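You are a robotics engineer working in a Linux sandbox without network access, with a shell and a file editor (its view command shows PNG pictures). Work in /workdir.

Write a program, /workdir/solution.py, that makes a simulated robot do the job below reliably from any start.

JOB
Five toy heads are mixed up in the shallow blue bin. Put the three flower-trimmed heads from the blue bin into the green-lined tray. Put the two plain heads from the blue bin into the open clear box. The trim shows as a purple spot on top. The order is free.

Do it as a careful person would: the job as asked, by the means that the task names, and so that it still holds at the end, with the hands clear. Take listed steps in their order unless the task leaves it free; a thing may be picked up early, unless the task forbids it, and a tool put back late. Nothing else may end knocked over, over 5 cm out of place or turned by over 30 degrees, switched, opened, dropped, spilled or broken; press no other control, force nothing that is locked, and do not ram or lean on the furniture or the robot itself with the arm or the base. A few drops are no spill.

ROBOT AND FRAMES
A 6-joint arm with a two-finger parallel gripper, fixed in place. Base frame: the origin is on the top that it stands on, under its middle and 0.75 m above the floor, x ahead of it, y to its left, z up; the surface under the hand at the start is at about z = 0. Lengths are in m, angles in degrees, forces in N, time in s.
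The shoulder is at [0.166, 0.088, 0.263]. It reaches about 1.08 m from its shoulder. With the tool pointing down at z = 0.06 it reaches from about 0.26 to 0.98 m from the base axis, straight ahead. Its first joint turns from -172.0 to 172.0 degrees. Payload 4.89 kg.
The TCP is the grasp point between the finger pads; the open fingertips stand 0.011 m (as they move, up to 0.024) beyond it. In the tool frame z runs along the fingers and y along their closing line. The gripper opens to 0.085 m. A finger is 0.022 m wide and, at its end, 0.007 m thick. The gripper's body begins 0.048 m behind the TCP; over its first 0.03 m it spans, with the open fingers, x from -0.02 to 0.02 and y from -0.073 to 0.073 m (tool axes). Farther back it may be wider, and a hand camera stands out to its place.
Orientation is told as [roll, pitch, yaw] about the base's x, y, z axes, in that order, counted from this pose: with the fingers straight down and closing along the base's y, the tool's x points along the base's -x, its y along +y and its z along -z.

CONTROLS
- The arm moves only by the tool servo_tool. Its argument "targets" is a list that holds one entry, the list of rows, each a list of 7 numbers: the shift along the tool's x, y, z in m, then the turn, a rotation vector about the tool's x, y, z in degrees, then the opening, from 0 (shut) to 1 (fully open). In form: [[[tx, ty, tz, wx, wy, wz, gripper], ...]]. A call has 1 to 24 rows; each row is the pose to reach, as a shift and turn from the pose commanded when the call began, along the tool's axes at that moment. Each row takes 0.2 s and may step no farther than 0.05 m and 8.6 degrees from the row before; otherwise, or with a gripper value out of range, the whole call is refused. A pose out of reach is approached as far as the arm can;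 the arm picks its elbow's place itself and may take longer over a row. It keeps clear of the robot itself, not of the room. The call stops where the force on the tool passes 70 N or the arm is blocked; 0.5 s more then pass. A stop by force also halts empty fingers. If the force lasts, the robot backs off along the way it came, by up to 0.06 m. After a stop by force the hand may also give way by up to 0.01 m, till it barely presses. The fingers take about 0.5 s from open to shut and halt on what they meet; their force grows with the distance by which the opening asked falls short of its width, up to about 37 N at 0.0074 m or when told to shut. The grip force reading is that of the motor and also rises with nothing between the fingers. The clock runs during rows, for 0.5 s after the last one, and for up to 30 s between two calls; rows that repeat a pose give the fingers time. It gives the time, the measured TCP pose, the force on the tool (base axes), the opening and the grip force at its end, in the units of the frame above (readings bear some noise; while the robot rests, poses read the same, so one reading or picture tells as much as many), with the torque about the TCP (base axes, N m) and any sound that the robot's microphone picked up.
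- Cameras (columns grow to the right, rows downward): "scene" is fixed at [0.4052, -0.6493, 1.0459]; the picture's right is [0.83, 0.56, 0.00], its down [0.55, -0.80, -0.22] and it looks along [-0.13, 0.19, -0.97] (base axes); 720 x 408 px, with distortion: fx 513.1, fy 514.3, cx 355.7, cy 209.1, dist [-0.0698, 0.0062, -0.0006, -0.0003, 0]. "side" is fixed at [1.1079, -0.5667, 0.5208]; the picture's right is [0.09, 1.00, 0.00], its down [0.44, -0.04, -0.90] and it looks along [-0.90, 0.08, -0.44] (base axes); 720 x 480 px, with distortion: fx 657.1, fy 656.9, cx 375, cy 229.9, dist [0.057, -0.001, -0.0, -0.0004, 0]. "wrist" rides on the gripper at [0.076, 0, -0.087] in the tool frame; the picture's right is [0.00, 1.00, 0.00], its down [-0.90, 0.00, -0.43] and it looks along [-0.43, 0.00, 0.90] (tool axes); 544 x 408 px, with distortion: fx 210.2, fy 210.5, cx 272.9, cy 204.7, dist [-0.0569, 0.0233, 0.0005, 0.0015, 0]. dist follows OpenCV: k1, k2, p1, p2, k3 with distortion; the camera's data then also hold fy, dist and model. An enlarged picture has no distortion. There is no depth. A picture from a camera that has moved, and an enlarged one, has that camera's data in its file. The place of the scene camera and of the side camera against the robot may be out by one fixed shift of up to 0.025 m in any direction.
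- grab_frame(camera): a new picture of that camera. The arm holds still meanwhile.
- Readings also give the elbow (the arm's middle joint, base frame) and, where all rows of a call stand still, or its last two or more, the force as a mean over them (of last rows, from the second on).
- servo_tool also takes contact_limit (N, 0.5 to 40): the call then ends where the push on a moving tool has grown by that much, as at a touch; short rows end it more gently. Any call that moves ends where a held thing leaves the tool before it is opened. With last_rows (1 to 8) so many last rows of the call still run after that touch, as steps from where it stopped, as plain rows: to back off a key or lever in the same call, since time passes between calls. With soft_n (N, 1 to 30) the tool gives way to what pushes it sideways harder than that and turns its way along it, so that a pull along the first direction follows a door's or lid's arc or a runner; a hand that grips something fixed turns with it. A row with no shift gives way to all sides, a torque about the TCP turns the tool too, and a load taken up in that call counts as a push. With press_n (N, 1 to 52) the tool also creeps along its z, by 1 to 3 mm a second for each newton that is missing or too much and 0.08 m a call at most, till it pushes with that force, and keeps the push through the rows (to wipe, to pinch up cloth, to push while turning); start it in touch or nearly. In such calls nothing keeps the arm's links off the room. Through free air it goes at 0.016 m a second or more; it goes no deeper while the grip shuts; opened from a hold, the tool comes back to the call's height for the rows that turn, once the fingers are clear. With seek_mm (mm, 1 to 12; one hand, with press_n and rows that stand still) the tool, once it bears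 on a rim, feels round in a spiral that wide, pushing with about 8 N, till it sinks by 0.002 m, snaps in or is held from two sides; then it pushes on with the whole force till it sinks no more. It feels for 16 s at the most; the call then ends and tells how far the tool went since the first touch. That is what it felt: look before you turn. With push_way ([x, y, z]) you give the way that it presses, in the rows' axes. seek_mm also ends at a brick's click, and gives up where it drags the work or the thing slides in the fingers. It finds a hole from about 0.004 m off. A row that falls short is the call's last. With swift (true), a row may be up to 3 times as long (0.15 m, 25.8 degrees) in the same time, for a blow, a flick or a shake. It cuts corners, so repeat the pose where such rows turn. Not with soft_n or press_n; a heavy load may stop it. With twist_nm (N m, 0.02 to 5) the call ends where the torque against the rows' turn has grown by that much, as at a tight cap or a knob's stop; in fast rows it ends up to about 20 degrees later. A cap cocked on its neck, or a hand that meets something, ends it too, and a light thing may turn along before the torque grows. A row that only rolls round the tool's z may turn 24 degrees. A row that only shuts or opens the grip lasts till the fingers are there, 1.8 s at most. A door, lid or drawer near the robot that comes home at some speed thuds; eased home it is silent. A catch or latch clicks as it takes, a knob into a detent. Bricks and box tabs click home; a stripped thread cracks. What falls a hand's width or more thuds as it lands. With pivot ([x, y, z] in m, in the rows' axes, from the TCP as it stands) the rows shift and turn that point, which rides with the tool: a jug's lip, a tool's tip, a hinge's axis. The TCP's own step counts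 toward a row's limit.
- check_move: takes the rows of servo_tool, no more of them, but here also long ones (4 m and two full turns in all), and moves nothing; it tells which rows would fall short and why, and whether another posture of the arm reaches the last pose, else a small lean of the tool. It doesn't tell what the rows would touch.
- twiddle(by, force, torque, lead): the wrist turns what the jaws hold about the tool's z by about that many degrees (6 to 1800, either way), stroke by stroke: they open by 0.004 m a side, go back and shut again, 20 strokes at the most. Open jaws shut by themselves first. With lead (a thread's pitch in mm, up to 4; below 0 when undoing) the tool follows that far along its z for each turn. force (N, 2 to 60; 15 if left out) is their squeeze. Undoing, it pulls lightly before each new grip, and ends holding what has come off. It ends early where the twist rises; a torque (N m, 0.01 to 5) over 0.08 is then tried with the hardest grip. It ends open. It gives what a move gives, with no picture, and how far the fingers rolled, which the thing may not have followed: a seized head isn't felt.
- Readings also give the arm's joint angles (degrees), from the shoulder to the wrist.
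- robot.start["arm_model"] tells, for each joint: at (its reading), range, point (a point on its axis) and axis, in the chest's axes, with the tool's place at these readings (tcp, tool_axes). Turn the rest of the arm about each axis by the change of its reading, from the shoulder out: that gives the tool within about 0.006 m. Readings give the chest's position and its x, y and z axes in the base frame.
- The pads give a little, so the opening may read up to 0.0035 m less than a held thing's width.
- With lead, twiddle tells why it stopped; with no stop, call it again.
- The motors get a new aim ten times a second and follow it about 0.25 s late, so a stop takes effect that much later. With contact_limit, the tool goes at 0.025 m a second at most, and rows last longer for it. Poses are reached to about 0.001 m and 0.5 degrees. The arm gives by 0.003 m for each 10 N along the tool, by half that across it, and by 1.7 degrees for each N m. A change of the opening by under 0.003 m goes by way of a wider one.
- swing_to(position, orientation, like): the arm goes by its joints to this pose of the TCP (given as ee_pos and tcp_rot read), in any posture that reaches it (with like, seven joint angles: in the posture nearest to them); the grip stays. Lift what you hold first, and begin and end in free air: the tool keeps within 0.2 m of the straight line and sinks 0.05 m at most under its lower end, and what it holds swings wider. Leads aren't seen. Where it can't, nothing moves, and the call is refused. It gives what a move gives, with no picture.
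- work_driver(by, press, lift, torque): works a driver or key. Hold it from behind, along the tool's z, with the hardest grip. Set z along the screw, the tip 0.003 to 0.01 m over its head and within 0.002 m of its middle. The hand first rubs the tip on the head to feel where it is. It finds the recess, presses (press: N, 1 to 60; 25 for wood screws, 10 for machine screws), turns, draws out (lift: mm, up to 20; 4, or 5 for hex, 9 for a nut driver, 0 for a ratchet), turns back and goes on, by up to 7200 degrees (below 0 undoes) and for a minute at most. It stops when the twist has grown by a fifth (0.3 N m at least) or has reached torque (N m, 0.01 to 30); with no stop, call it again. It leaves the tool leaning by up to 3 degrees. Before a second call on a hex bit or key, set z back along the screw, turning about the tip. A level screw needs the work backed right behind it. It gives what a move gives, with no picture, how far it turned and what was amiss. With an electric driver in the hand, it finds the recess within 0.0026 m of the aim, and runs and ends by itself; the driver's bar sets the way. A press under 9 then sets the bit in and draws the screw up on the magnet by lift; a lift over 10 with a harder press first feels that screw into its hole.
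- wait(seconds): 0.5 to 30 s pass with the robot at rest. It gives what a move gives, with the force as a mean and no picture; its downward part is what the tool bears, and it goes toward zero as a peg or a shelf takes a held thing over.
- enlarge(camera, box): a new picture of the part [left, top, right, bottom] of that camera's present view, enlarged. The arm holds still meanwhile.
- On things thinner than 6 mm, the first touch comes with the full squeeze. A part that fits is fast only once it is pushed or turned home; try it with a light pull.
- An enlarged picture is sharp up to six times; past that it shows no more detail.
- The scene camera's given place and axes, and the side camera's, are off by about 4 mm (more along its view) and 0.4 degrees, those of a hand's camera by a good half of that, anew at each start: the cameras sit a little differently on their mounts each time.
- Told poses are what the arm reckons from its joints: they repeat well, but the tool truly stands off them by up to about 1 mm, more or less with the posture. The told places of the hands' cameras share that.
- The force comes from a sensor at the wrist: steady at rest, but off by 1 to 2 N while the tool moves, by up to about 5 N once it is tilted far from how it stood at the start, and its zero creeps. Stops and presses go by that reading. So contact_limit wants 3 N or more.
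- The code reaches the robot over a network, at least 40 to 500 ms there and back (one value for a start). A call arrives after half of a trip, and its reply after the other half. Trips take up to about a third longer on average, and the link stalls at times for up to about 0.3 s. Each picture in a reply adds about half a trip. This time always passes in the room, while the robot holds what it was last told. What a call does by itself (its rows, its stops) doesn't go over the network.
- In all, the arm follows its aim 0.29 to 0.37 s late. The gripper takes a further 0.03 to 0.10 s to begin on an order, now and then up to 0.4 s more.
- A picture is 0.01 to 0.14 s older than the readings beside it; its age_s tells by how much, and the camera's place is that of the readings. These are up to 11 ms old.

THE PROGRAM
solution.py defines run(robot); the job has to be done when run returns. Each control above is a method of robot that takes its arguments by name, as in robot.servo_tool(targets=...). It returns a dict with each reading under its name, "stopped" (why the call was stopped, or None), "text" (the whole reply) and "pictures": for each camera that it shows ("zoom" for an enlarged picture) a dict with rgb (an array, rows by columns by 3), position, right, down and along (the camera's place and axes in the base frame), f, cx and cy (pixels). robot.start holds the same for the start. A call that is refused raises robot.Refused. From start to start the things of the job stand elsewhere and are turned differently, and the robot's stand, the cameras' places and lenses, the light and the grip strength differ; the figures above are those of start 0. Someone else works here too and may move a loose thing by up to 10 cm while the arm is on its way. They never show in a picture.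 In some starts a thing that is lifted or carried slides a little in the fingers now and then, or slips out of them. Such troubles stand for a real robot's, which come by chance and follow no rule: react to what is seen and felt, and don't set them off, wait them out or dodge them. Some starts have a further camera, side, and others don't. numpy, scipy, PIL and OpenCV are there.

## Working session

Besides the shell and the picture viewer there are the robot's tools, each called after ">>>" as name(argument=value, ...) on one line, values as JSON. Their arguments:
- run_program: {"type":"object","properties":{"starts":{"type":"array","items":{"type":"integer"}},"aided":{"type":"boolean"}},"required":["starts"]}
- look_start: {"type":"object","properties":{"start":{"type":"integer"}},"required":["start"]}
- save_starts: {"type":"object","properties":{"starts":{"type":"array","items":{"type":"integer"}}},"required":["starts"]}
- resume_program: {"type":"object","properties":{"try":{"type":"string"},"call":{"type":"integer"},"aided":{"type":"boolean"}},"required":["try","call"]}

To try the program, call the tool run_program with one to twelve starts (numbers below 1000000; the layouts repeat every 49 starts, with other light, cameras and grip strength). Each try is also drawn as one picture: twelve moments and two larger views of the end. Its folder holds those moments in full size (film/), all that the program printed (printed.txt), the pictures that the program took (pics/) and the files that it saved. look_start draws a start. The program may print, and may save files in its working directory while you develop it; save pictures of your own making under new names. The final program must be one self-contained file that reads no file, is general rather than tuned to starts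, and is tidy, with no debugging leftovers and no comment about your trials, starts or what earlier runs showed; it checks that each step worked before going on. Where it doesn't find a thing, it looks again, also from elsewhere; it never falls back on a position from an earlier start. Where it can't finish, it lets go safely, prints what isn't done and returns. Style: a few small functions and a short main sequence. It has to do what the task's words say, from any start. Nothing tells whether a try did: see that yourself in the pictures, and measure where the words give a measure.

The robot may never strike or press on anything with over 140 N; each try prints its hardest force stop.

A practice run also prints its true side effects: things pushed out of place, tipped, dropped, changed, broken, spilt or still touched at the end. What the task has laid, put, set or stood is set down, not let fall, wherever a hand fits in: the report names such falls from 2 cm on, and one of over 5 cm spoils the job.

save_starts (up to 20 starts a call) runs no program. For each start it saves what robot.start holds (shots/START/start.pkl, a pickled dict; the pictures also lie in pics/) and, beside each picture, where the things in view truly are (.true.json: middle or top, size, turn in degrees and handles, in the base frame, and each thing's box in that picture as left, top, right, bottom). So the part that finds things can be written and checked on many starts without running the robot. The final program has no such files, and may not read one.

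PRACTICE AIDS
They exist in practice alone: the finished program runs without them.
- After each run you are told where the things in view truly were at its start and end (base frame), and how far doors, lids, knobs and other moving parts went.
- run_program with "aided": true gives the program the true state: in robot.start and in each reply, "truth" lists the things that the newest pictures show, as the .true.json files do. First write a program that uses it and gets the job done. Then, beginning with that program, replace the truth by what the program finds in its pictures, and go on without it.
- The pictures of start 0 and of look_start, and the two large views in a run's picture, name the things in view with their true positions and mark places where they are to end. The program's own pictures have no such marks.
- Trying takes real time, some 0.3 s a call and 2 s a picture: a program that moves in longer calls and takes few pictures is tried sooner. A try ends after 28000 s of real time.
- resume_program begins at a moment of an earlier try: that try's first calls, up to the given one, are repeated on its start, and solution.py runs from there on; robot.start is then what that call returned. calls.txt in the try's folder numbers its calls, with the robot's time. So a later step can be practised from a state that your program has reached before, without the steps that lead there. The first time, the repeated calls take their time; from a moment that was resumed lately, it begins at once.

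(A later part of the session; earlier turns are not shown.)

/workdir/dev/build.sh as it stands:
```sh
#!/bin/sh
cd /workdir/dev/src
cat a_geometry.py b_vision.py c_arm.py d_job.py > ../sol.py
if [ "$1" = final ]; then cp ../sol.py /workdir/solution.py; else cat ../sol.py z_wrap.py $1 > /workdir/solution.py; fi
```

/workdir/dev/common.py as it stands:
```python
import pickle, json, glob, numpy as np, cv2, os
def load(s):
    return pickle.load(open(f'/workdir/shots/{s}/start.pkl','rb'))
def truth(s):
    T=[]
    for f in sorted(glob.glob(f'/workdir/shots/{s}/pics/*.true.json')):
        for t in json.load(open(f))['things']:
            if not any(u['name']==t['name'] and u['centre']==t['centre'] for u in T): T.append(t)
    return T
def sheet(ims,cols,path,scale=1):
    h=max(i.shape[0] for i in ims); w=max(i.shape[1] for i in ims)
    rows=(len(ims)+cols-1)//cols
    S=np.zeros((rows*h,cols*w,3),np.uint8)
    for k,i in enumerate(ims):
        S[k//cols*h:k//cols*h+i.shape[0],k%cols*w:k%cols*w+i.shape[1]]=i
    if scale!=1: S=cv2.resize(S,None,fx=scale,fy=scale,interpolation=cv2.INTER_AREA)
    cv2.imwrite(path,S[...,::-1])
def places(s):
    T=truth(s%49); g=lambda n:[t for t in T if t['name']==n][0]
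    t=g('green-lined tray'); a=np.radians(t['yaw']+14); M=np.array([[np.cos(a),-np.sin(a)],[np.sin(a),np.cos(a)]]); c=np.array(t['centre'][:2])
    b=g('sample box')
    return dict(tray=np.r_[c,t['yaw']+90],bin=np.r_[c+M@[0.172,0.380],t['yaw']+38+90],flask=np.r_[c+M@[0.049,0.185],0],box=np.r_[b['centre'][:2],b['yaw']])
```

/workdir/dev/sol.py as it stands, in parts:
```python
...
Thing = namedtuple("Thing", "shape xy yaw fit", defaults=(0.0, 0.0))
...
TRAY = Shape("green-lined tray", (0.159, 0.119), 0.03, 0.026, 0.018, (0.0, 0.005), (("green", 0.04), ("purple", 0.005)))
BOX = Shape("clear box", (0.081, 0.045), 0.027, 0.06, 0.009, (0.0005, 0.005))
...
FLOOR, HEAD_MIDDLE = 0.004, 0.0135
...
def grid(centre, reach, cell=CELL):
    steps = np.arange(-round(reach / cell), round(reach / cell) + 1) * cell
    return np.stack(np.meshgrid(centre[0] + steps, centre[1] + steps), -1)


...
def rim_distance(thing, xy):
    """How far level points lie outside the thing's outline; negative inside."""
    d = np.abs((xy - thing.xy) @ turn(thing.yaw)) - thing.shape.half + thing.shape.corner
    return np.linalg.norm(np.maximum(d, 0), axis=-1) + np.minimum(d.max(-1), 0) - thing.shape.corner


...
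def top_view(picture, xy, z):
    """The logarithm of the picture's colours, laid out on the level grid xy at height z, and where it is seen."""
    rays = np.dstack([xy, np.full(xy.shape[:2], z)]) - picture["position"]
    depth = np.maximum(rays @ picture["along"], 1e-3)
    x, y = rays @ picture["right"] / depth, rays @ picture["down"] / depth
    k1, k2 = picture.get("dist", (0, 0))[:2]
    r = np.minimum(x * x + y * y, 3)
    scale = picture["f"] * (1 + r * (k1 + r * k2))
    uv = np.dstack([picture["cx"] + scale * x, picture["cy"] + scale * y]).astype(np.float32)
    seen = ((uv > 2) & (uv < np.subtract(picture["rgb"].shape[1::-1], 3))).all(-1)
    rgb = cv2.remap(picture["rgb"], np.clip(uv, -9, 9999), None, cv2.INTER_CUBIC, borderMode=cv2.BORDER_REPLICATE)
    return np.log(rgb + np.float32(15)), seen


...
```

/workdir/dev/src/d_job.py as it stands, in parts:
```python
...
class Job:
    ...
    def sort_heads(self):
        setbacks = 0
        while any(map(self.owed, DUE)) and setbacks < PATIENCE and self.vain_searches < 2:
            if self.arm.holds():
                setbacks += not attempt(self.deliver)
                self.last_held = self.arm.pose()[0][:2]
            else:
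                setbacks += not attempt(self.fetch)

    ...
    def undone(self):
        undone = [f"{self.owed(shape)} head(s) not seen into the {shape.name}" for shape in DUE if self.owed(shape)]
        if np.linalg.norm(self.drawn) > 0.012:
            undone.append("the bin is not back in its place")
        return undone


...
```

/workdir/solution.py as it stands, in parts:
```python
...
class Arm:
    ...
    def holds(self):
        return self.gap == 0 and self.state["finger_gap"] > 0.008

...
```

View /workdir/dev/r9.png

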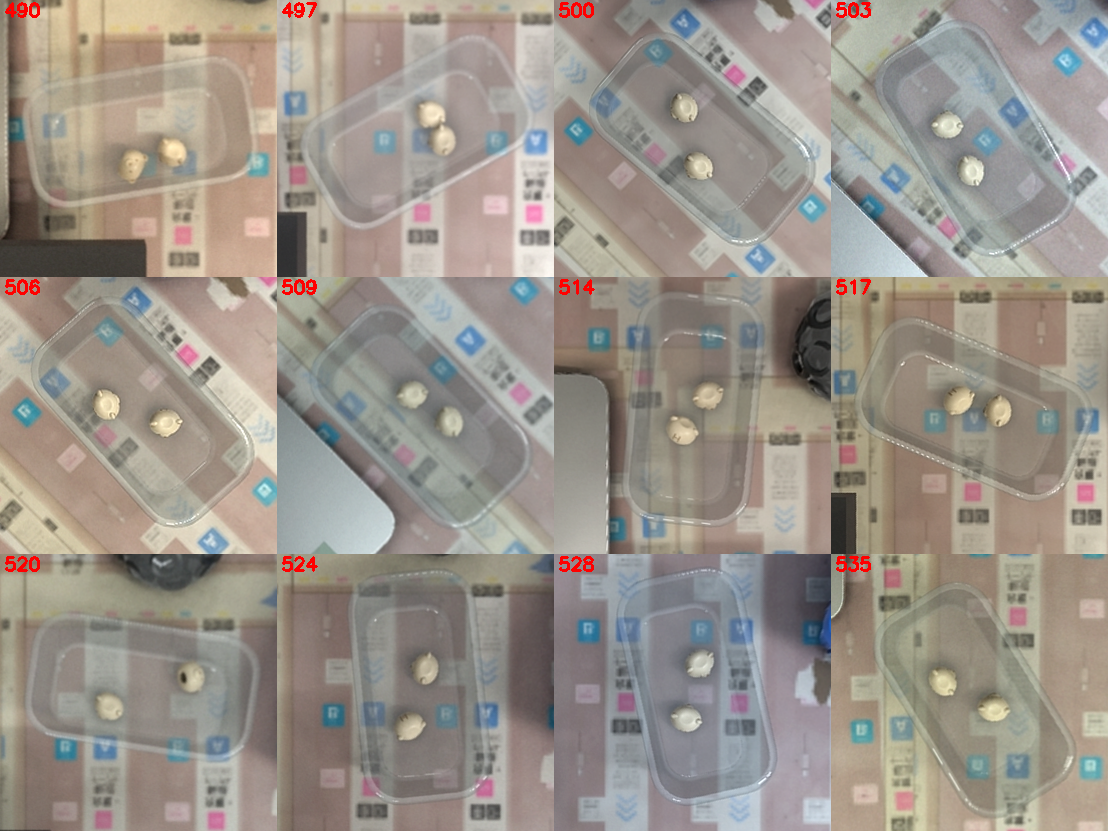

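```bash
cd /workdir/dev/src; python3 - <<'E'
s=open('d_job.py').read()
old='''            undone.append("the bin is not back in its place")
'''
new=old+'''        if self.arm.holds():
            undone.append("a head could not be put back")
'''
assert s.count(old)==1
open('d_job.py','w').write(s.replace(old,new))
E
cd ..; ./build.sh final; cd /workdir; awk 'length>120' solution.py; grep -n -i "pickle\|open(\|truth\|debug\|wrapper\|trial" solution.py; grep -n "#" solution.py; python3 - <<'E'
import ast,re
src=open('/workdir/solution.py').read(); t=ast.parse(src)
names=set()
for n in ast.walk(t):
    if isinstance(n,(ast.FunctionDef,ast.ClassDef)): names.add(n.name)
    if isinstance(n,ast.Name) and isinstance(n.ctx,ast.Store): names.add(n.id)
    if isinstance(n,ast.Attribute) and isinstance(n.ctx,ast.Store): names.add(n.attr)
print('used once:',[n for n in names if len(re.findall(r'\b'+n+r'\b',src))<2])
print('longest functions:',sorted(((n.end_lineno-n.lineno+1,n.name) for n in ast.walk(t) if isinstance(n,ast.FunctionDef)),reverse=True)[:4], len(src.splitlines()),'lines')
E
tail -12 solution.py; md5sum solution.py
```

```text
8:# A shape is a rounded rectangle with walls; "edges" are the insets at which its rim shows lines, and
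9:# "tints" are the least shares of its area that have a given colour.
25:# The arm, the gripper's openings and the hand's working heights.
33:# The part of the wrist camera's view beyond the fingers, its useful brightness range and the cell of a top view.
38:# The least rim match that counts, the least modelled clearance that is tried and the setbacks that are put up with.
46:# ---------------------------------------------------------------- geometry
82:# ---------------------------------------------------------------- planning
191:# ---------------------------------------------------------------- seeing
347:# ---------------------------------------------------------------- moving
431:# ---------------------------------------------------------------- the job
used once: ['run']
longest functions: [(18, 'shift_bin'), (17, 'move'), (13, 'set_down'), (13, 'new_heads')] 675 lines
            undone.append("the bin is not back in its place")
        if self.arm.holds():
            undone.append("a head could not be put back")
        return undone


def run(robot):
    job = Job(robot)
    if attempt(job.find_things) or attempt(job.find_things):
        job.sort_heads()
    job.tidy_up()
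    print("Not done: " + "; ".join(job.undone()) if job.undone() else "All five heads are sorted.")
6e026ea4bdcea6c395758b100bfc6331  solution.py
```

>>> run_program(starts=[98001,98013,98026,98037,98044,147053,196064,245078,294089,343092,392005,441017])

```text
start 98001: the program ran to its end; ended at 430 s after 172 calls; force stops 0; side effects: none; picture: runs/023_start98001/film.png
truly, at the start (base frame, m): flower-trimmed head middle [0.932, -0.293, 0.016], turned -46.0 degrees; green-lined tray middle [0.585, -0.413, 0.013], turned -59.0 degrees; flower-trimmed head middle [1.033, -0.203, 0.015], turned -46.0 degrees; flower-trimmed head middle [1.003, -0.278, 0.016], turned -45.0 degrees; plain toy head middle [0.974, -0.352, 0.013], turned -45.0 degrees; sample box middle [0.821, 0.008, 0.03], turned -21.0 degrees; plain toy head middle [0.962, -0.219, 0.014], turned -45.0 degrees; bear cub figure middle [0.277, -0.334, 0.042], turned -47.0 degrees; bear cub figure middle [0.253, -0.368, 0.034], turned -65.0 degrees; bear cub figure middle [0.254, -0.34, 0.035], turned -70.0 degrees; bear cub figure middle [0.25, -0.316, 0.036], turned 159.0 degrees; bear cub figure middle [0.278, -0.358, 0.036], turned -39.0 degrees; bear cub figure middle [0.235, -0.36, 0.026], turned -140.0 degrees; bear cub figure middle [0.205, -0.334, 0.029], turned 149.0 degrees; bear cub figure middle [0.277, -0.39, 0.031], turned -53.0 degrees; bear cub figure middle [0.237, -0.285, 0.034], turned -30.0 degrees
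truly, at the end (base frame, m): flower-trimmed head middle [0.642, -0.471, 0.015], turned 136.0 degrees; green-lined tray middle [0.585, -0.413, 0.013], turned -59.0 degrees; flower-trimmed head middle [0.54, -0.528, 0.015], turned -34.0 degrees; flower-trimmed head middle [0.578, -0.51, 0.015], turned 173.0 degrees; plain toy head middle [0.803, 0.026, 0.013], turned -76.0 degrees; sample box middle [0.821, 0.008, 0.03], turned -21.0 degrees; plain toy head middle [0.834, -0.011, 0.013], turned 174.0 degrees; flask lid middle [0.751, -0.317, 0.197], turned -45.0 degrees; shallow bin middle [0.975, -0.265, 0.039], turned -21.0 degrees; vacuum flask middle [0.751, -0.317, 0.1], turned -45.0 degrees; liner sheet middle [0.985, -0.268, 0.013], its own corners [[0.846, -0.355, 0.005], [1.012, -0.42, 0.054], [1.107, -0.176, 0.053], [0.941, -0.112, 0.005]], 93% lying open; plain toy head middle [0.903, -0.43, 0.031], turned 135.0 degrees; plain toy head middle [0.875, -0.415, 0.019], turned -12.0 degrees; plain toy head middle [0.88, -0.433, 0.028], turned 78.0 degrees; plain toy head middle [0.905, -0.451, 0.035], turned -150.0 degrees; plain toy head middle [0.863, -0.444, 0.032], turned 115.0 degrees
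truly, parts that move: bench scale tare button slides from 0 (shut) to 2 (open) mm: -0 at the start, -0 to -0 on the way, -0 at the end
All five heads are sorted.

start 98013: the program ran to its end; ended at 426 s after 173 calls; force stops 0; side effects: none; picture: runs/023_start98013/film.png
truly, at the start (base frame, m): flower-trimmed head middle [0.932, -0.293, 0.016], turned -46.0 degrees; green-lined tray middle [0.586, -0.413, 0.013], turned -59.0 degrees; flower-trimmed head middle [1.033, -0.203, 0.015], turned -46.0 degrees; flower-trimmed head middle [1.003, -0.278, 0.016], turned -45.0 degrees; plain toy head middle [0.974, -0.352, 0.013], turned -45.0 degrees; sample box middle [0.786, 0.016, 0.03], turned 59.0 degrees; plain toy head middle [0.962, -0.218, 0.014], turned -45.0 degrees; bear cub figure middle [0.498, -0.2, 0.048], turned 3.0 degrees; bear cub figure middle [0.5, -0.164, 0.036], turned 175.0 degrees; bear cub figure middle [0.45, -0.147, 0.041], turned -30.0 degrees; bear cub figure middle [0.465, -0.162, 0.038], turned 123.0 degrees; bear cub figure middle [0.449, -0.095, 0.04], turned 80.0 degrees; bear cub figure middle [0.482, -0.172, 0.035], turned -20.0 degrees; bear cub figure middle [0.487, -0.146, 0.031], turned -59.0 degrees; bear cub figure middle [0.51, -0.152, 0.027], turned -70.0 degrees; bear cub figure middle [0.459, -0.128, 0.033], turned -114.0 degrees
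truly, at the end (base frame, m): flower-trimmed head middle [0.594, -0.506, 0.014], turned -39.0 degrees; green-lined tray middle [0.585, -0.413, 0.013], turned -59.0 degrees; flower-trimmed head middle [0.541, -0.536, 0.013], turned 175.0 degrees; plain toy head middle [0.787, 0.032, 0.013], turned 8.0 degrees; sample box middle [0.786, 0.016, 0.03], turned 59.0 degrees; plain toy head middle [0.784, -0.009, 0.013], turned -105.0 degrees; flask lid middle [0.751, -0.316, 0.197], turned -45.0 degrees; shallow bin middle [0.972, -0.264, 0.039], turned -22.0 degrees; liner sheet middle [0.982, -0.267, 0.013], its own corners [[0.842, -0.352, 0.004], [1.008, -0.419, 0.054], [1.105, -0.177, 0.055], [0.94, -0.11, 0.005]], 93% lying open; vacuum flask middle [0.751, -0.316, 0.1], turned -45.0 degrees; plain toy head middle [0.904, -0.43, 0.031], turned 135.0 degrees; plain toy head middle [0.875, -0.415, 0.019], turned -12.0 degrees; plain toy head middle [0.88, -0.432, 0.028], turned 78.0 degrees; plain toy head middle [0.905, -0.451, 0.035], turned -150.0 degrees; plain toy head middle [0.922, -0.463, 0.036], turned -159.0 degrees; plain toy head middle [0.863, -0.444, 0.032], turned 115.0 degrees
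truly, parts that move: bench scale tare button slides from 0 (shut) to 2 (open) mm: -0 at the start, -0 to -0 on the way, -0 at the end
All five heads are sorted.

start 98026: the program ran to its end; ended at 396 s after 154 calls; force stops 0; side effects: none; picture: runs/023_start98026/film.png
truly, at the start (base frame, m): flower-trimmed head middle [0.516, -0.398, 0.016], turned -1.0 degrees; green-lined tray middle [0.356, -0.728, 0.013], turned -14.0 degrees; flower-trimmed head middle [0.524, -0.264, 0.015], turned -1.0 degrees; flower-trimmed head middle [0.556, -0.337, 0.016], turned 0.0 degrees; plain toy head middle [0.587, -0.411, 0.013], turned 0.0 degrees; sample box middle [0.173, -0.407, 0.03], turned -81.0 degrees; plain toy head middle [0.485, -0.324, 0.014], turned 0.0 degrees; flask lid middle [0.405, -0.543, 0.197], turned 0.0 degrees; bear cub figure middle [0.144, -0.64, 0.048], turned 48.0 degrees; vacuum flask middle [0.405, -0.543, 0.1], turned 0.0 degrees; bear cub figure middle [0.119, -0.612, 0.036], turned -140.0 degrees; bear cub figure middle [0.154, -0.629, 0.026], turned 42.0 degrees; bear cub figure middle [0.147, -0.651, 0.035], turned 137.0 degrees; bear cub figure middle [0.119, -0.597, 0.027], turned -25.0 degrees; flower-trimmed head middle [0.295, -0.588, 0.015], turned -118.0 degrees; bear cub figure middle [0.113, -0.631, 0.035], turned 25.0 degrees
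truly, at the end (base frame, m): flower-trimmed head middle [0.439, -0.743, 0.015], turned -44.0 degrees; green-lined tray middle [0.356, -0.728, 0.013], turned -14.0 degrees; flower-trimmed head middle [0.258, -0.832, 0.015], turned -71.0 degrees; flower-trimmed head middle [0.405, -0.845, 0.015], turned -56.0 degrees; plain toy head middle [0.178, -0.386, 0.013], turned 37.0 degrees; sample box middle [0.173, -0.407, 0.03], turned -81.0 degrees; plain toy head middle [0.167, -0.426, 0.013], turned -42.0 degrees; flask lid middle [0.405, -0.543, 0.197], turned 0.0 degrees; tyre bag middle [0.288, -0.443, 0.025]; bear cub figure middle [0.119, -0.597, 0.027], turned -25.0 degrees; bear cub figure middle [0.119, -0.612, 0.036], turned -140.0 degrees; bear cub figure middle [0.144, -0.64, 0.048], turned 48.0 degrees; vacuum flask middle [0.405, -0.543, 0.1], turned 0.0 degrees; bear cub figure middle [0.097, -0.609, 0.031], turned -14.0 degrees; bear cub figure middle [0.113, -0.631, 0.035], turned 25.0 degrees; bear cub figure middle [0.093, -0.599, 0.014], turned -67.0 degrees
truly, parts that move: dial turns from 0 (shut) to 355 (open) degrees: 0 at the start, 0 to 0 on the way, 0 at the end
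All five heads are sorted.

start 98037: the program ran to its end; ended at 423 s after 174 calls; force stops 0; side effects: none; picture: runs/023_start98037/film.png
truly, at the start (base frame, m): flower-trimmed head middle [0.932, -0.293, 0.016], turned -46.0 degrees; green-lined tray middle [0.586, -0.413, 0.013], turned -59.0 degrees; flower-trimmed head middle [1.033, -0.203, 0.015], turned -46.0 degrees; flower-trimmed head middle [1.003, -0.278, 0.016], turned -45.0 degrees; plain toy head middle [0.974, -0.352, 0.013], turned -45.0 degrees; sample box middle [0.897, 0.048, 0.03], turned -83.0 degrees; plain toy head middle [0.962, -0.218, 0.014], turned -45.0 degrees; flower-trimmed head middle [0.459, -0.449, 0.015], turned 55.0 degrees; flower-trimmed head middle [0.473, -0.415, 0.017], turned 144.0 degrees; flower-trimmed head middle [0.463, -0.396, 0.016], turned 50.0 degrees; flower-trimmed head middle [0.481, -0.436, 0.015], turned 91.0 degrees; flower-trimmed head middle [0.485, -0.398, 0.017], turned -58.0 degrees; flower-trimmed head middle [0.496, -0.419, 0.013], turned 125.0 degrees; flower-trimmed head middle [0.476, -0.472, 0.015], turned 177.0 degrees; flower-trimmed head middle [0.492, -0.455, 0.014], turned 166.0 degrees; flower-trimmed head middle [0.512, -0.442, 0.014], turned -148.0 degrees
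truly, at the end (base frame, m): flower-trimmed head middle [0.581, -0.486, 0.015], turned -132.0 degrees; green-lined tray middle [0.586, -0.413, 0.013], turned -59.0 degrees; flower-trimmed head middle [0.543, -0.525, 0.016], turned -35.0 degrees; flower-trimmed head middle [0.598, -0.513, 0.015], turned -179.0 degrees; plain toy head middle [0.878, 0.036, 0.014], turned 41.0 degrees; sample box middle [0.897, 0.048, 0.03], turned -83.0 degrees; plain toy head middle [0.905, 0.067, 0.013], turned -68.0 degrees; flask lid middle [0.751, -0.316, 0.197], turned -45.0 degrees; shallow bin middle [0.975, -0.265, 0.039], turned -21.0 degrees; vacuum flask middle [0.751, -0.316, 0.1], turned -45.0 degrees; liner sheet middle [0.986, -0.268, 0.013], its own corners [[0.846, -0.356, 0.005], [1.013, -0.42, 0.054], [1.107, -0.176, 0.054], [0.941, -0.112, 0.005]], 93% lying open; plain toy head middle [0.904, -0.43, 0.031], turned 135.0 degrees; plain toy head middle [0.875, -0.415, 0.019], turned -12.0 degrees; plain toy head middle [0.88, -0.432, 0.028], turned 78.0 degrees; plain toy head middle [0.905, -0.451, 0.035], turned -150.0 degrees; plain toy head middle [0.863, -0.444, 0.032], turned 115.0 degrees
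truly, parts that move: bench scale tare button slides from 0 (shut) to 2 (open) mm: -0 at the start, -0 to -0 on the way, -0 at the end
All five heads are sorted.

start 98044: the program ran to its end; ended at 412 s after 157 calls; force stops 0; side effects: none; picture: runs/023_start98044/film.png
truly, at the start (base frame, m): flower-trimmed head middle [0.516, -0.398, 0.016], turned -1.0 degrees; green-lined tray middle [0.356, -0.728, 0.013], turned -14.0 degrees; flower-trimmed head middle [0.524, -0.264, 0.015], turned -1.0 degrees; flower-trimmed head middle [0.556, -0.337, 0.016], turned 0.0 degrees; plain toy head middle [0.587, -0.411, 0.013], turned 0.0 degrees; sample box middle [0.205, -0.282, 0.03], turned 62.0 degrees; plain toy head middle [0.485, -0.324, 0.014], turned 0.0 degrees; dial middle [0.85, -0.205, 0.048], turned to 0.0 degrees (shut 0.0, open 355.0); nozzle cap middle [0.97, -0.05, 0.088], turned 0.0 degrees; clockwork timer middle [0.85, -0.205, 0.017], turned 160.0 degrees; shallow bin middle [0.528, -0.348, 0.039], turned 24.0 degrees
truly, at the end (base frame, m): flower-trimmed head middle [0.421, -0.811, 0.015], turned -40.0 degrees; green-lined tray middle [0.356, -0.728, 0.013], turned -14.0 degrees; flower-trimmed head middle [0.443, -0.752, 0.015], turned 9.0 degrees; flower-trimmed head middle [0.401, -0.844, 0.015], turned -72.0 degrees; plain toy head middle [0.204, -0.258, 0.013], turned -173.0 degrees; sample box middle [0.205, -0.282, 0.03], turned 62.0 degrees; plain toy head middle [0.205, -0.302, 0.013], turned 125.0 degrees; flask lid middle [0.405, -0.543, 0.197], turned 0.0 degrees; tyre bag middle [0.288, -0.443, 0.025]; bench scale middle [0.01, -0.315, 0.009], turned 180.0 degrees; vacuum flask middle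 [0.405, -0.543, 0.1], turned 0.0 degrees; bench scale tare button middle [-0.045, -0.229, 0.019], slid to -0.0 (shut 0.0, open 0.002); flower-trimmed head middle [0.313, -0.582, 0.016], turned -36.0 degrees; flower-trimmed head middle [0.295, -0.588, 0.015], turned -118.0 degrees; bear cub figure middle [0.119, -0.597, 0.027], turned -25.0 degrees; shallow bin middle [0.528, -0.348, 0.039], turned 24.0 degrees
truly, parts that move: dial turns from 0 (shut) to 355 (open) degrees: 0 at the start, 0 to 0 on the way, 0 at the end; bench scale tare button slides from 0 (shut) to 2 (open) mm: -0 at the start, -0 to -0 on the way, -0 at the end
All five heads are sorted.

start 147053: the program ran to its end; ended at 445 s after 155 calls; force stops 0; side effects: none; picture: runs/023_start147053/film.png
truly, at the start (base frame, m): flower-trimmed head middle [0.516, -0.398, 0.016], turned -1.0 degrees; green-lined tray middle [0.356, -0.728, 0.013], turned -14.0 degrees; flower-trimmed head middle [0.524, -0.264, 0.015], turned -1.0 degrees; flower-trimmed head middle [0.556, -0.337, 0.016], turned 0.0 degrees; plain toy head middle [0.587, -0.411, 0.013], turned 0.0 degrees; sample box middle [0.239, -0.291, 0.03], turned 138.0 degrees; plain toy head middle [0.485, -0.324, 0.014], turned 0.0 degrees
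truly, at the end (base frame, m): flower-trimmed head middle [0.432, -0.748, 0.015], turned -53.0 degrees; green-lined tray middle [0.356, -0.728, 0.013], turned -14.0 degrees; flower-trimmed head middle [0.429, -0.8, 0.014], turned -29.0 degrees; flower-trimmed head middle [0.402, -0.857, 0.015], turned -63.0 degrees; plain toy head middle [0.218, -0.293, 0.013], turned 42.0 degrees; sample box middle [0.239, -0.291, 0.03], turned 138.0 degrees; plain toy head middle [0.26, -0.297, 0.013], turned 15.0 degrees; flask lid middle [0.405, -0.543, 0.197], turned 0.0 degrees; tyre bag middle [0.288, -0.443, 0.025]; vacuum flask middle [0.405, -0.543, 0.1], turned 0.0 degrees; shallow bin middle [0.528, -0.348, 0.039], turned 23.0 degrees; bench scale middle [0.01, -0.315, 0.009], turned 180.0 degrees; flower-trimmed head middle [0.313, -0.582, 0.016], turned -36.0 degrees; flower-trimmed head middle [0.295, -0.588, 0.015], turned -118.0 degrees; liner sheet middle [0.538, -0.342, 0.014], its own corners [[0.5, -0.502, 0.004], [0.664, -0.431, 0.053], [0.56, -0.192, 0.056], [0.396, -0.263, 0.006]], 93% lying open; flower-trimmed head middle [0.352, -0.591, 0.013], turned -16.0 degrees
truly, parts that move: dial turns from 0 (shut) to 355 (open) degrees: 0 at the start, 0 to 0 on the way, 0 at the end; bench scale tare button slides from 0 (shut) to 2 (open) mm: -0 at the start, -0 to -0 on the way, -0 at the end
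All five heads are sorted.

start 196064: the program ran to its end; ended at 433 s after 176 calls; force stops 0; side effects: none; picture: runs/023_start196064/film.png
truly, at the start (base frame, m): flower-trimmed head middle [0.932, -0.293, 0.016], turned -46.0 degrees; green-lined tray middle [0.586, -0.413, 0.013], turned -59.0 degrees; flower-trimmed head middle [1.033, -0.203, 0.015], turned -46.0 degrees; flower-trimmed head middle [1.003, -0.278, 0.016], turned -45.0 degrees; plain toy head middle [0.974, -0.352, 0.013], turned -45.0 degrees; sample box middle [0.913, 0.066, 0.03], turned 124.0 degrees; plain toy head middle [0.962, -0.218, 0.014], turned -45.0 degrees; bear cub figure middle [0.498, -0.2, 0.048], turned 3.0 degrees; flask lid middle [0.751, -0.316, 0.197], turned -45.0 degrees; bear cub figure middle [0.5, -0.164, 0.036], turned 175.0 degrees; bear cub figure middle [0.482, -0.172, 0.035], turned -20.0 degrees; bear cub figure middle [0.465, -0.162, 0.038], turned 123.0 degrees; bear cub figure middle [0.45, -0.147, 0.041], turned -30.0 degrees; bear cub figure middle [0.487, -0.146, 0.031], turned -59.0 degrees; bear cub figure middle [0.51, -0.152, 0.027], turned -70.0 degrees; bear cub figure middle [0.492, -0.21, 0.035], turned 92.0 degrees
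truly, at the end (base frame, m): flower-trimmed head middle [0.45, -0.416, 0.015], turned 46.0 degrees; green-lined tray middle [0.586, -0.413, 0.013], turned -59.0 degrees; flower-trimmed head middle [0.539, -0.55, 0.015], turned 150.0 degrees; flower-trimmed head middle [0.591, -0.518, 0.016], turned -142.0 degrees; plain toy head middle [0.912, 0.089, 0.013], turned 112.0 degrees; sample box middle [0.913, 0.066, 0.03], turned 124.0 degrees; plain toy head middle [0.937, 0.054, 0.013], turned -37.0 degrees; flask lid middle [0.751, -0.316, 0.197], turned -45.0 degrees; shallow bin middle [0.973, -0.264, 0.039], turned -22.0 degrees; liner sheet middle [0.983, -0.268, 0.013], its own corners [[0.844, -0.353, 0.005], [1.009, -0.419, 0.054], [1.106, -0.177, 0.054], [0.94, -0.111, 0.004]], 93% lying open; vacuum flask middle [0.751, -0.316, 0.1], turned -45.0 degrees; plain toy head middle [0.904, -0.43, 0.031], turned 135.0 degrees; plain toy head middle [0.875, -0.415, 0.019], turned -12.0 degrees; plain toy head middle [0.88, -0.432, 0.028], turned 78.0 degrees; plain toy head middle [0.905, -0.451, 0.035], turned -150.0 degrees; plain toy head middle [0.922, -0.463, 0.036], turned -159.0 degrees
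truly, parts that move: bench scale tare button slides from 0 (shut) to 2 (open) mm: -0 at the start, -0 to -0 on the way, -0 at the end
All five heads are sorted.

start 245078: the program ran to its end; ended at 457 s after 180 calls; force stops 0; side effects: none; picture: runs/023_start245078/film.png
truly, at the start (base frame, m): flower-trimmed head middle [0.932, -0.293, 0.016], turned -46.0 degrees; green-lined tray middle [0.586, -0.413, 0.013], turned -59.0 degrees; flower-trimmed head middle [1.033, -0.203, 0.015], turned -46.0 degrees; flower-trimmed head middle [1.003, -0.278, 0.016], turned -45.0 degrees; plain toy head middle [0.974, -0.352, 0.013], turned -45.0 degrees; sample box middle [0.832, 0.068, 0.03], turned -125.0 degrees; plain toy head middle [0.962, -0.218, 0.014], turned -45.0 degrees; bear cub figure middle [0.347, -0.326, 0.043], turned -104.0 degrees; bear cub figure middle [0.366, -0.276, 0.047], turned 126.0 degrees; bear cub figure middle [0.374, -0.294, 0.042], turned 48.0 degrees; bear cub figure middle [0.317, -0.325, 0.039], turned -136.0 degrees; bear cub figure middle [0.315, -0.35, 0.038], turned 133.0 degrees; bear cub figure middle [0.302, -0.306, 0.041], turned -50.0 degrees; bear cub figure middle [0.36, -0.32, 0.031], turned 161.0 degrees; bear cub figure middle [0.351, -0.266, 0.04], turned 134.0 degrees; bear cub figure middle [0.345, -0.294, 0.037], turned -22.0 degrees
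truly, at the end (base frame, m): flower-trimmed head middle [0.578, -0.489, 0.015], turned -167.0 degrees; green-lined tray middle [0.586, -0.414, 0.013], turned -59.0 degrees; flower-trimmed head middle [0.541, -0.529, 0.015], turned -34.0 degrees; flower-trimmed head middle [0.585, -0.521, 0.015], turned -173.0 degrees; plain toy head middle [0.832, 0.089, 0.013], turned -127.0 degrees; sample box middle [0.832, 0.068, 0.03], turned -125.0 degrees; plain toy head middle [0.831, 0.043, 0.013], turned -108.0 degrees; flask lid middle [0.751, -0.316, 0.197], turned -45.0 degrees; shallow bin middle [0.974, -0.266, 0.039], turned -22.0 degrees; vacuum flask middle [0.751, -0.316, 0.1], turned -45.0 degrees; liner sheet middle [0.985, -0.269, 0.013], its own corners [[0.844, -0.354, 0.005], [1.01, -0.421, 0.054], [1.108, -0.179, 0.054], [0.942, -0.112, 0.005]], 93% lying open; plain toy head middle [0.904, -0.43, 0.031], turned 135.0 degrees; plain toy head middle [0.875, -0.415, 0.019], turned -12.0 degrees; plain toy head middle [0.88, -0.432, 0.028], turned 78.0 degrees; plain toy head middle [0.905, -0.451, 0.035], turned -150.0 degrees; plain toy head middle [0.863, -0.444, 0.032], turned 115.0 degrees
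truly, parts that move: bench scale tare button slides from 0 (shut) to 2 (open) mm: -0 at the start, -0 to -0 on the way, -0 at the end
All five heads are sorted.

start 294089: the program ran to its end; ended at 460 s after 159 calls; force stops 0; side effects: none; picture: runs/023_start294089/film.png
truly, at the start (base frame, m): flower-trimmed head middle [0.516, -0.348, 0.016], turned -1.0 degrees; green-lined tray middle [0.356, -0.678, 0.013], turned -14.0 degrees; flower-trimmed head middle [0.524, -0.214, 0.015], turned -1.0 degrees; flower-trimmed head middle [0.556, -0.287, 0.016], turned 0.0 degrees; plain toy head middle [0.587, -0.361, 0.013], turned 0.0 degrees; sample box middle [0.246, -0.248, 0.03], turned -136.0 degrees; plain toy head middle [0.485, -0.274, 0.014], turned 0.0 degrees; bear cub figure middle [0.035, -0.55, 0.04], turned 125.0 degrees; bear cub figure middle [0.119, -0.562, 0.036], turned -140.0 degrees; bear cub figure middle [0.072, -0.586, 0.041], turned 15.0 degrees; bear cub figure middle [0.007, -0.549, 0.042], turned 118.0 degrees; bear cub figure middle [0.144, -0.59, 0.048], turned 48.0 degrees; bear cub figure middle [0.011, -0.57, 0.043], turned 168.0 degrees; bear cub figure middle [0.051, -0.554, 0.033], turned -27.0 degrees; bear cub figure middle [0.097, -0.559, 0.031], turned -14.0 degrees; bear cub figure middle [0.065, -0.566, 0.033], turned -69.0 degrees
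truly, at the end (base frame, m): flower-trimmed head middle [0.416, -0.754, 0.015], turned -63.0 degrees; green-lined tray middle [0.356, -0.678, 0.013], turned -14.0 degrees; flower-trimmed head middle [0.451, -0.682, 0.015], turned 119.0 degrees; flower-trimmed head middle [0.41, -0.794, 0.015], turned -54.0 degrees; plain toy head middle [0.241, -0.268, 0.013], turned 65.0 degrees; sample box middle [0.246, -0.248, 0.03], turned -136.0 degrees; plain toy head middle [0.266, -0.241, 0.013], turned -75.0 degrees; flask lid middle [0.405, -0.493, 0.197], turned 0.0 degrees; tyre bag middle [0.288, -0.393, 0.025]; vacuum flask middle [0.405, -0.493, 0.1], turned 0.0 degrees; shallow bin middle [0.528, -0.298, 0.039], turned 24.0 degrees; flower-trimmed head middle [0.315, -0.532, 0.016], turned -107.0 degrees; bench scale middle [0.01, -0.265, 0.009], turned 180.0 degrees; flower-trimmed head middle [0.295, -0.538, 0.015], turned -118.0 degrees; liner sheet middle [0.538, -0.292, 0.014], its own corners [[0.5, -0.452, 0.004], [0.664, -0.381, 0.053], [0.56, -0.142, 0.056], [0.396, -0.213, 0.005]], 93% lying open; plastic flower middle [0.449, -0.479, 0.002], turned 16.0 degrees
truly, parts that move: dial turns from 0 (shut) to 355 (open) degrees: 0 at the start, 0 to 0 on the way, 0 at the end; bench scale tare button slides from 0 (shut) to 2 (open) mm: -0 at the start, -0 to -0 on the way, -0 at the end
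All five heads are sorted.

start 343092: the program ran to its end; ended at 430 s after 169 calls; force stops 0; side effects: none; picture: runs/023_start343092/film.png
truly, at the start (base frame, m): flower-trimmed head middle [0.932, -0.293, 0.016], turned -46.0 degrees; green-lined tray middle [0.586, -0.413, 0.013], turned -59.0 degrees; flower-trimmed head middle [1.033, -0.203, 0.015], turned -46.0 degrees; flower-trimmed head middle [1.003, -0.278, 0.016], turned -45.0 degrees; plain toy head middle [0.974, -0.352, 0.013], turned -45.0 degrees; sample box middle [0.897, 0.033, 0.03], turned -12.0 degrees; plain toy head middle [0.962, -0.218, 0.014], turned -45.0 degrees; bear cub figure middle [0.5, -0.164, 0.036], turned 175.0 degrees; bear cub figure middle [0.449, -0.095, 0.04], turned 80.0 degrees; flask lid middle [0.751, -0.316, 0.197], turned -45.0 degrees; bear cub figure middle [0.498, -0.2, 0.048], turned 3.0 degrees; bear cub figure middle [0.51, -0.152, 0.027], turned -70.0 degrees; bear cub figure middle [0.487, -0.146, 0.031], turned -59.0 degrees; bear cub figure middle [0.45, -0.147, 0.041], turned -30.0 degrees; bear cub figure middle [0.429, -0.075, 0.042], turned 73.0 degrees; bear cub figure middle [0.457, -0.109, 0.033], turned -72.0 degrees
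truly, at the end (base frame, m): flower-trimmed head middle [0.581, -0.52, 0.015], turned -88.0 degrees; green-lined tray middle [0.586, -0.413, 0.013], turned -59.0 degrees; flower-trimmed head middle [0.546, -0.522, 0.014], turned -40.0 degrees; flower-trimmed head middle [0.626, -0.481, 0.015], turned -168.0 degrees; plain toy head middle [0.915, 0.018, 0.013], turned 117.0 degrees; sample box middle [0.897, 0.033, 0.03], turned -12.0 degrees; plain toy head middle [0.87, 0.023, 0.013], turned -178.0 degrees; flask lid middle [0.751, -0.316, 0.197], turned -45.0 degrees; shallow bin middle [0.976, -0.265, 0.039], turned -21.0 degrees; vacuum flask middle [0.751, -0.316, 0.1], turned -45.0 degrees; liner sheet middle [0.987, -0.268, 0.014], its own corners [[0.848, -0.355, 0.004], [1.014, -0.42, 0.054], [1.109, -0.177, 0.055], [0.943, -0.112, 0.005]], 93% lying open; plain toy head middle [0.904, -0.43, 0.031], turned 135.0 degrees; plain toy head middle [0.875, -0.415, 0.019], turned -12.0 degrees; plain toy head middle [0.88, -0.432, 0.028], turned 78.0 degrees; plain toy head middle [0.905, -0.451, 0.035], turned -150.0 degrees; plain toy head middle [0.863, -0.444, 0.032], turned 115.0 degrees
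truly, parts that move: bench scale tare button slides from 0 (shut) to 2 (open) mm: -0 at the start, -0 to -0 on the way, -0 at the end
All five heads are sorted.

start 392005: the program ran to its end; ended at 438 s after 175 calls; force stops 0; side effects: none; picture: runs/023_start392005/film.png
truly, at the start (base frame, m): flower-trimmed head middle [0.932, -0.293, 0.016], turned -46.0 degrees; green-lined tray middle [0.586, -0.413, 0.013], turned -59.0 degrees; flower-trimmed head middle [1.033, -0.203, 0.015], turned -46.0 degrees; flower-trimmed head middle [1.003, -0.278, 0.016], turned -45.0 degrees; plain toy head middle [0.974, -0.352, 0.013], turned -45.0 degrees; sample box middle [0.856, 0.019, 0.03], turned -119.0 degrees; plain toy head middle [0.962, -0.218, 0.014], turned -45.0 degrees; bear cub figure middle [0.409, -0.186, 0.053], turned -149.0 degrees; bear cub figure middle [0.417, -0.157, 0.047], turned 4.0 degrees; bear cub figure middle [0.333, -0.203, 0.057], turned 152.0 degrees; bear cub figure middle [0.45, -0.147, 0.041], turned -30.0 degrees; bear cub figure middle [0.442, -0.189, 0.04], turned -31.0 degrees; bear cub figure middle [0.421, -0.113, 0.042], turned -31.0 degrees; bear cub figure middle [0.408, -0.199, 0.039], turned -111.0 degrees; bear cub figure middle [0.439, -0.17, 0.036], turned 14.0 degrees; bear cub figure middle [0.395, -0.223, 0.044], turned 40.0 degrees
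truly, at the end (base frame, m): flower-trimmed head middle [0.577, -0.526, 0.016], turned -39.0 degrees; green-lined tray middle [0.586, -0.413, 0.013], turned -59.0 degrees; flower-trimmed head middle [0.539, -0.528, 0.015], turned -35.0 degrees; flower-trimmed head middle [0.583, -0.491, 0.015], turned 46.0 degrees; plain toy head middle [0.856, -0.003, 0.013], turned 58.0 degrees; sample box middle [0.856, 0.019, 0.03], turned -119.0 degrees; plain toy head middle [0.844, 0.044, 0.015], turned 75.0 degrees; flask lid middle [0.751, -0.316, 0.197], turned -45.0 degrees; shallow bin middle [0.974, -0.266, 0.039], turned -22.0 degrees; vacuum flask middle [0.751, -0.316, 0.1], turned -45.0 degrees; liner sheet middle [0.985, -0.269, 0.013], its own corners [[0.844, -0.354, 0.005], [1.01, -0.421, 0.053], [1.107, -0.179, 0.054], [0.942, -0.112, 0.005]], 93% lying open; plain toy head middle [0.904, -0.43, 0.031], turned 135.0 degrees; plain toy head middle [0.875, -0.415, 0.019], turned -12.0 degrees; plain toy head middle [0.88, -0.432, 0.028], turned 78.0 degrees; plain toy head middle [0.905, -0.451, 0.035], turned -150.0 degrees; plain toy head middle [0.863, -0.444, 0.032], turned 115.0 degrees
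truly, parts that move: bench scale tare button slides from 0 (shut) to 2 (open) mm: -0 at the start, -0 to -0 on the way, -0 at the end
All five heads are sorted.

start 441017: the program ran to its end; ended at 415 s after 161 calls; force stops 0; side effects: none; picture: runs/023_start441017/film.png
truly, at the start (base frame, m): flower-trimmed head middle [0.466, -0.398, 0.016], turned -1.0 degrees; green-lined tray middle [0.306, -0.728, 0.013], turned -14.0 degrees; flower-trimmed head middle [0.474, -0.264, 0.015], turned -1.0 degrees; flower-trimmed head middle [0.506, -0.337, 0.016], turned 0.0 degrees; plain toy head middle [0.537, -0.411, 0.013], turned 0.0 degrees; sample box middle [0.187, -0.291, 0.03], turned 77.0 degrees; plain toy head middle [0.435, -0.324, 0.014], turned 0.0 degrees; shallow bin middle [0.478, -0.348, 0.039], turned 24.0 degrees; liner sheet middle [0.488, -0.343, 0.013], its own corners [[0.45, -0.503, 0.005], [0.614, -0.431, 0.054], [0.509, -0.192, 0.052], [0.346, -0.263, 0.005]], 93% lying open; flask lid middle [0.355, -0.543, 0.197], turned 0.0 degrees; vacuum flask middle [0.355, -0.543, 0.1], turned 0.0 degrees; plain toy head middle [0.543, -0.515, 0.031], turned 180.0 degrees
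truly, at the end (base frame, m): flower-trimmed head middle [0.374, -0.805, 0.015], turned -48.0 degrees; green-lined tray middle [0.306, -0.728, 0.013], turned -14.0 degrees; flower-trimmed head middle [0.388, -0.743, 0.015], turned -49.0 degrees; flower-trimmed head middle [0.356, -0.843, 0.015], turned -65.0 degrees; plain toy head middle [0.201, -0.273, 0.013], turned -74.0 degrees; sample box middle [0.187, -0.291, 0.03], turned 77.0 degrees; plain toy head middle [0.194, -0.315, 0.013], turned 144.0 degrees; flask lid middle [0.355, -0.543, 0.197], turned 0.0 degrees; tyre bag middle [0.238, -0.443, 0.025]; vacuum flask middle [0.355, -0.543, 0.1], turned 0.0 degrees; bench scale middle [-0.04, -0.315, 0.009], turned 180.0 degrees; shallow bin middle [0.478, -0.348, 0.039], turned 24.0 degrees; flower-trimmed head middle [0.263, -0.582, 0.016], turned -36.0 degrees; flower-trimmed head middle [0.245, -0.588, 0.015], turned -118.0 degrees; flower-trimmed head middle [0.302, -0.591, 0.013], turned -16.0 degrees; liner sheet middle [0.488, -0.343, 0.014], its own corners [[0.45, -0.503, 0.004], [0.614, -0.431, 0.054], [0.51, -0.192, 0.056], [0.346, -0.263, 0.005]], 93% lying open
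truly, parts that move: dial turns from 0 (shut) to 355 (open) degrees: 0 at the start, 0 to 0 on the way, 0 at the end; bench scale tare button slides from 0 (shut) to 2 (open) mm: -0 at the start, -0 to -0 on the way, -0 at the end
All five heads are sorted.
```

```bash
cd /workdir/dev; cat > r10.py <<'E'
import sys,json,glob,cv2
from sol import *
from common import sheet
d='/workdir/runs/023_start98013'
pics=[]
for f in sorted(glob.glob(d+'/pics/*_zoom.json')):
    j=json.load(open(f)); j=j.get('camera',j)
    p={k:(np.array(v) if isinstance(v,list) else v) for k,v in j.items()}
    p['rgb']=cv2.imread(f[:-5]+'.png')[...,::-1].copy(); pics.append((f[-13:-10],p))
print(list(pics[0][1]))
c=np.array([0.585,-0.413]); ims=[]
for n,p in pics:
    hit=p['position']-p['along']*p['position'][2]/p['along'][2]
    v,seen=top_view(p,grid(c,0.19,0.0009),HEAD_MIDDLE)
    if int(n)>75 and seen[100:-100,100:-100].all():
        im=np.clip((np.exp(v)-15)*1.2,0,255).astype(np.uint8).copy(); cv2.putText(im,n,(4,18),0,0.7,(255,0,0),2); ims.append(im)
print(len(ims)); sheet(ims[-6:],3,'/workdir/dev/r10.png')
E
python3 r10.py; python3 - <<'E'
import sys; sys.path.insert(0,'/workdir/dev')
from sol import *
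F,N,N2,N3=(0.586,-0.413,31),(0.356,-0.728,76),(0.356,-0.678,76),(0.306,-0.728,76)
R={98001:(F,[(.642,-.471),(.54,-.528),(.578,-.51)],(.821,.008,-21),[(.803,.026),(.834,-.011)]),
98013:(F,[(.594,-.506),(.541,-.536)],(.786,.016,59),[(.787,.032),(.784,-.009)]),
98026:(N,[(.439,-.743),(.258,-.832),(.405,-.845)],(.173,-.407,-81),[(.178,-.386),(.167,-.426)]),
98037:(F,[(.581,-.486),(.543,-.525),(.598,-.513)],(.897,.048,-83),[(.878,.036),(.905,.067)]),
98044:(N,[(.421,-.811),(.443,-.752),(.401,-.844)],(.205,-.282,62),[(.204,-.258),(.205,-.302)]),
147053:(N,[(.432,-.748),(.429,-.8),(.402,-.857)],(.239,-.291,138),[(.218,-.293),(.26,-.297)]),
196064:(F,[(.45,-.416),(.539,-.55),(.591,-.518)],(.913,.066,124),[(.912,.089),(.937,.054)]),
245078:(F,[(.578,-.489),(.541,-.529),(.585,-.521)],(.832,.068,-125),[(.832,.089),(.831,.043)]),
294089:(N2,[(.416,-.754),(.451,-.682),(.41,-.794)],(.246,-.248,-136),[(.241,-.268),(.266,-.241)]),
343092:(F,[(.581,-.52),(.546,-.522),(.626,-.481)],(.897,.033,-12),[(.915,.018),(.87,.023)]),
392005:(F,[(.577,-.526),(.539,-.528),(.583,-.491)],(.856,.019,-119),[(.856,-.003),(.844,.044)]),
441017:(N3,[(.374,-.805),(.388,-.743),(.356,-.843)],(.187,-.291,77),[(.201,-.273),(.194,-.315)])}
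for s,(t,h,b,p) in R.items():
    f=lambda sh,t,x:(-1000*rim_distance(Thing(sh,np.array(t[:2]),np.radians(t[2])),np.array(x))).round()
    print(s,'mm inside rim: tray',f(TRAY,t,h),'box',f(BOX,b,p))
E
```

```text
['position', 'right', 'down', 'along', 'f', 'cx', 'cy', 'age_s', 'rgb']
6
98001 mm inside rim: tray [40. 44. 40.] box [35. 32.]
98013 mm inside rim: tray [35. 37.] box [38. 34.]
98026 mm inside rim: tray [35. 34. 43.] box [37. 36.]
98037 mm inside rim: tray [59. 45. 27.] box [25. 35.]
98044 mm inside rim: tray [36. 29. 47.] box [33. 36.]
147053 mm inside rim: tray [40. 31. 43.] box [29. 35.]
196064 mm inside rim: tray [41. 26. 26.] box [33. 32.]
245078 mm inside rim: tray [58. 43. 27.] box [33. 31.]
294089 mm inside rim: tray [42. 26. 39.] box [34. 36.]
343092 mm inside rim: tray [30. 46. 40.] box [34. 30.]
392005 mm inside rim: tray [27. 45. 54.] box [34. 22.]
441017 mm inside rim: tray [34. 36. 43.] box [35. 33.]
```

View /workdir/dev/r10.png

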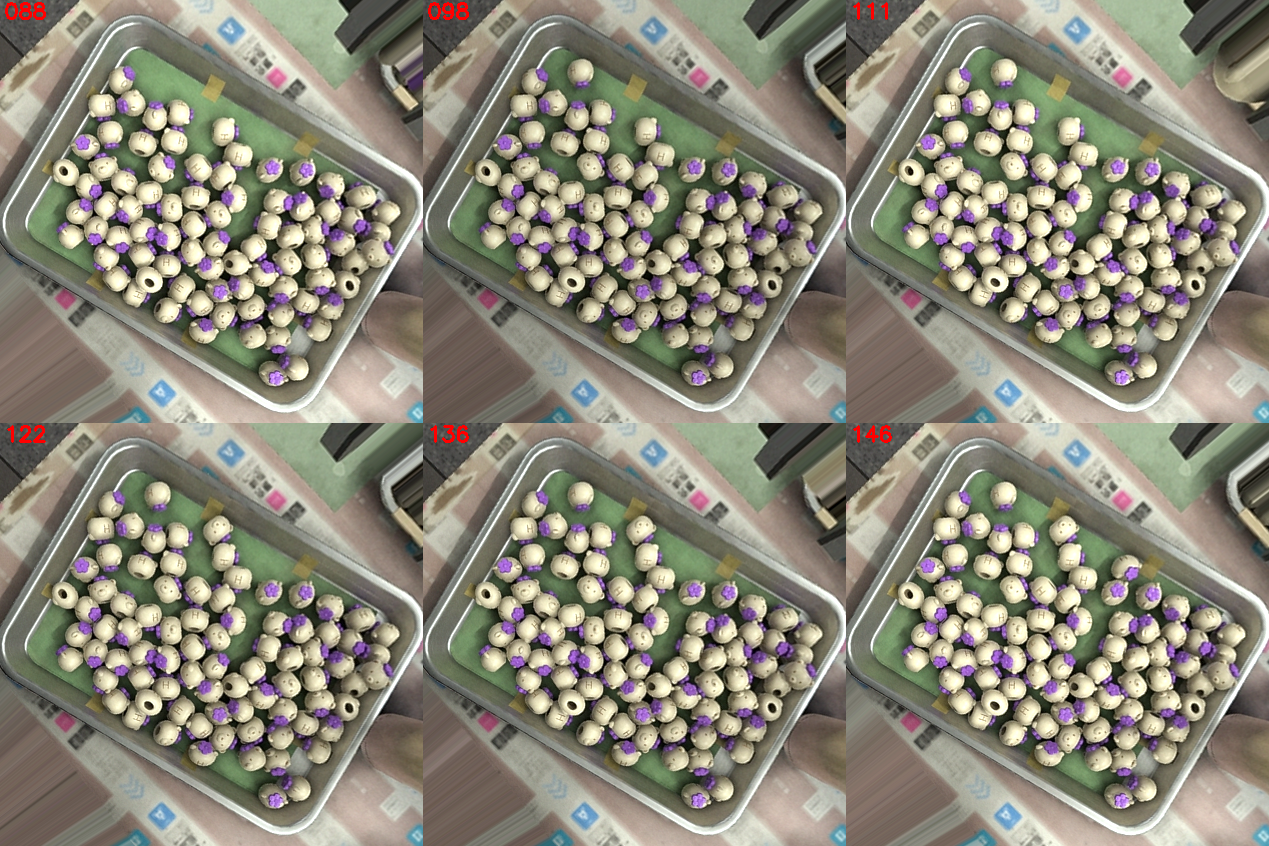

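```bash
cd /workdir; cmp solution.py runs/023_start441017/solution.py && echo "solution.py is the file that was tried"; cat runs/023_*/printed.txt | sort | uniq -c
```

```text
solution.py is the file that was tried
     12 All five heads are sorted.
```

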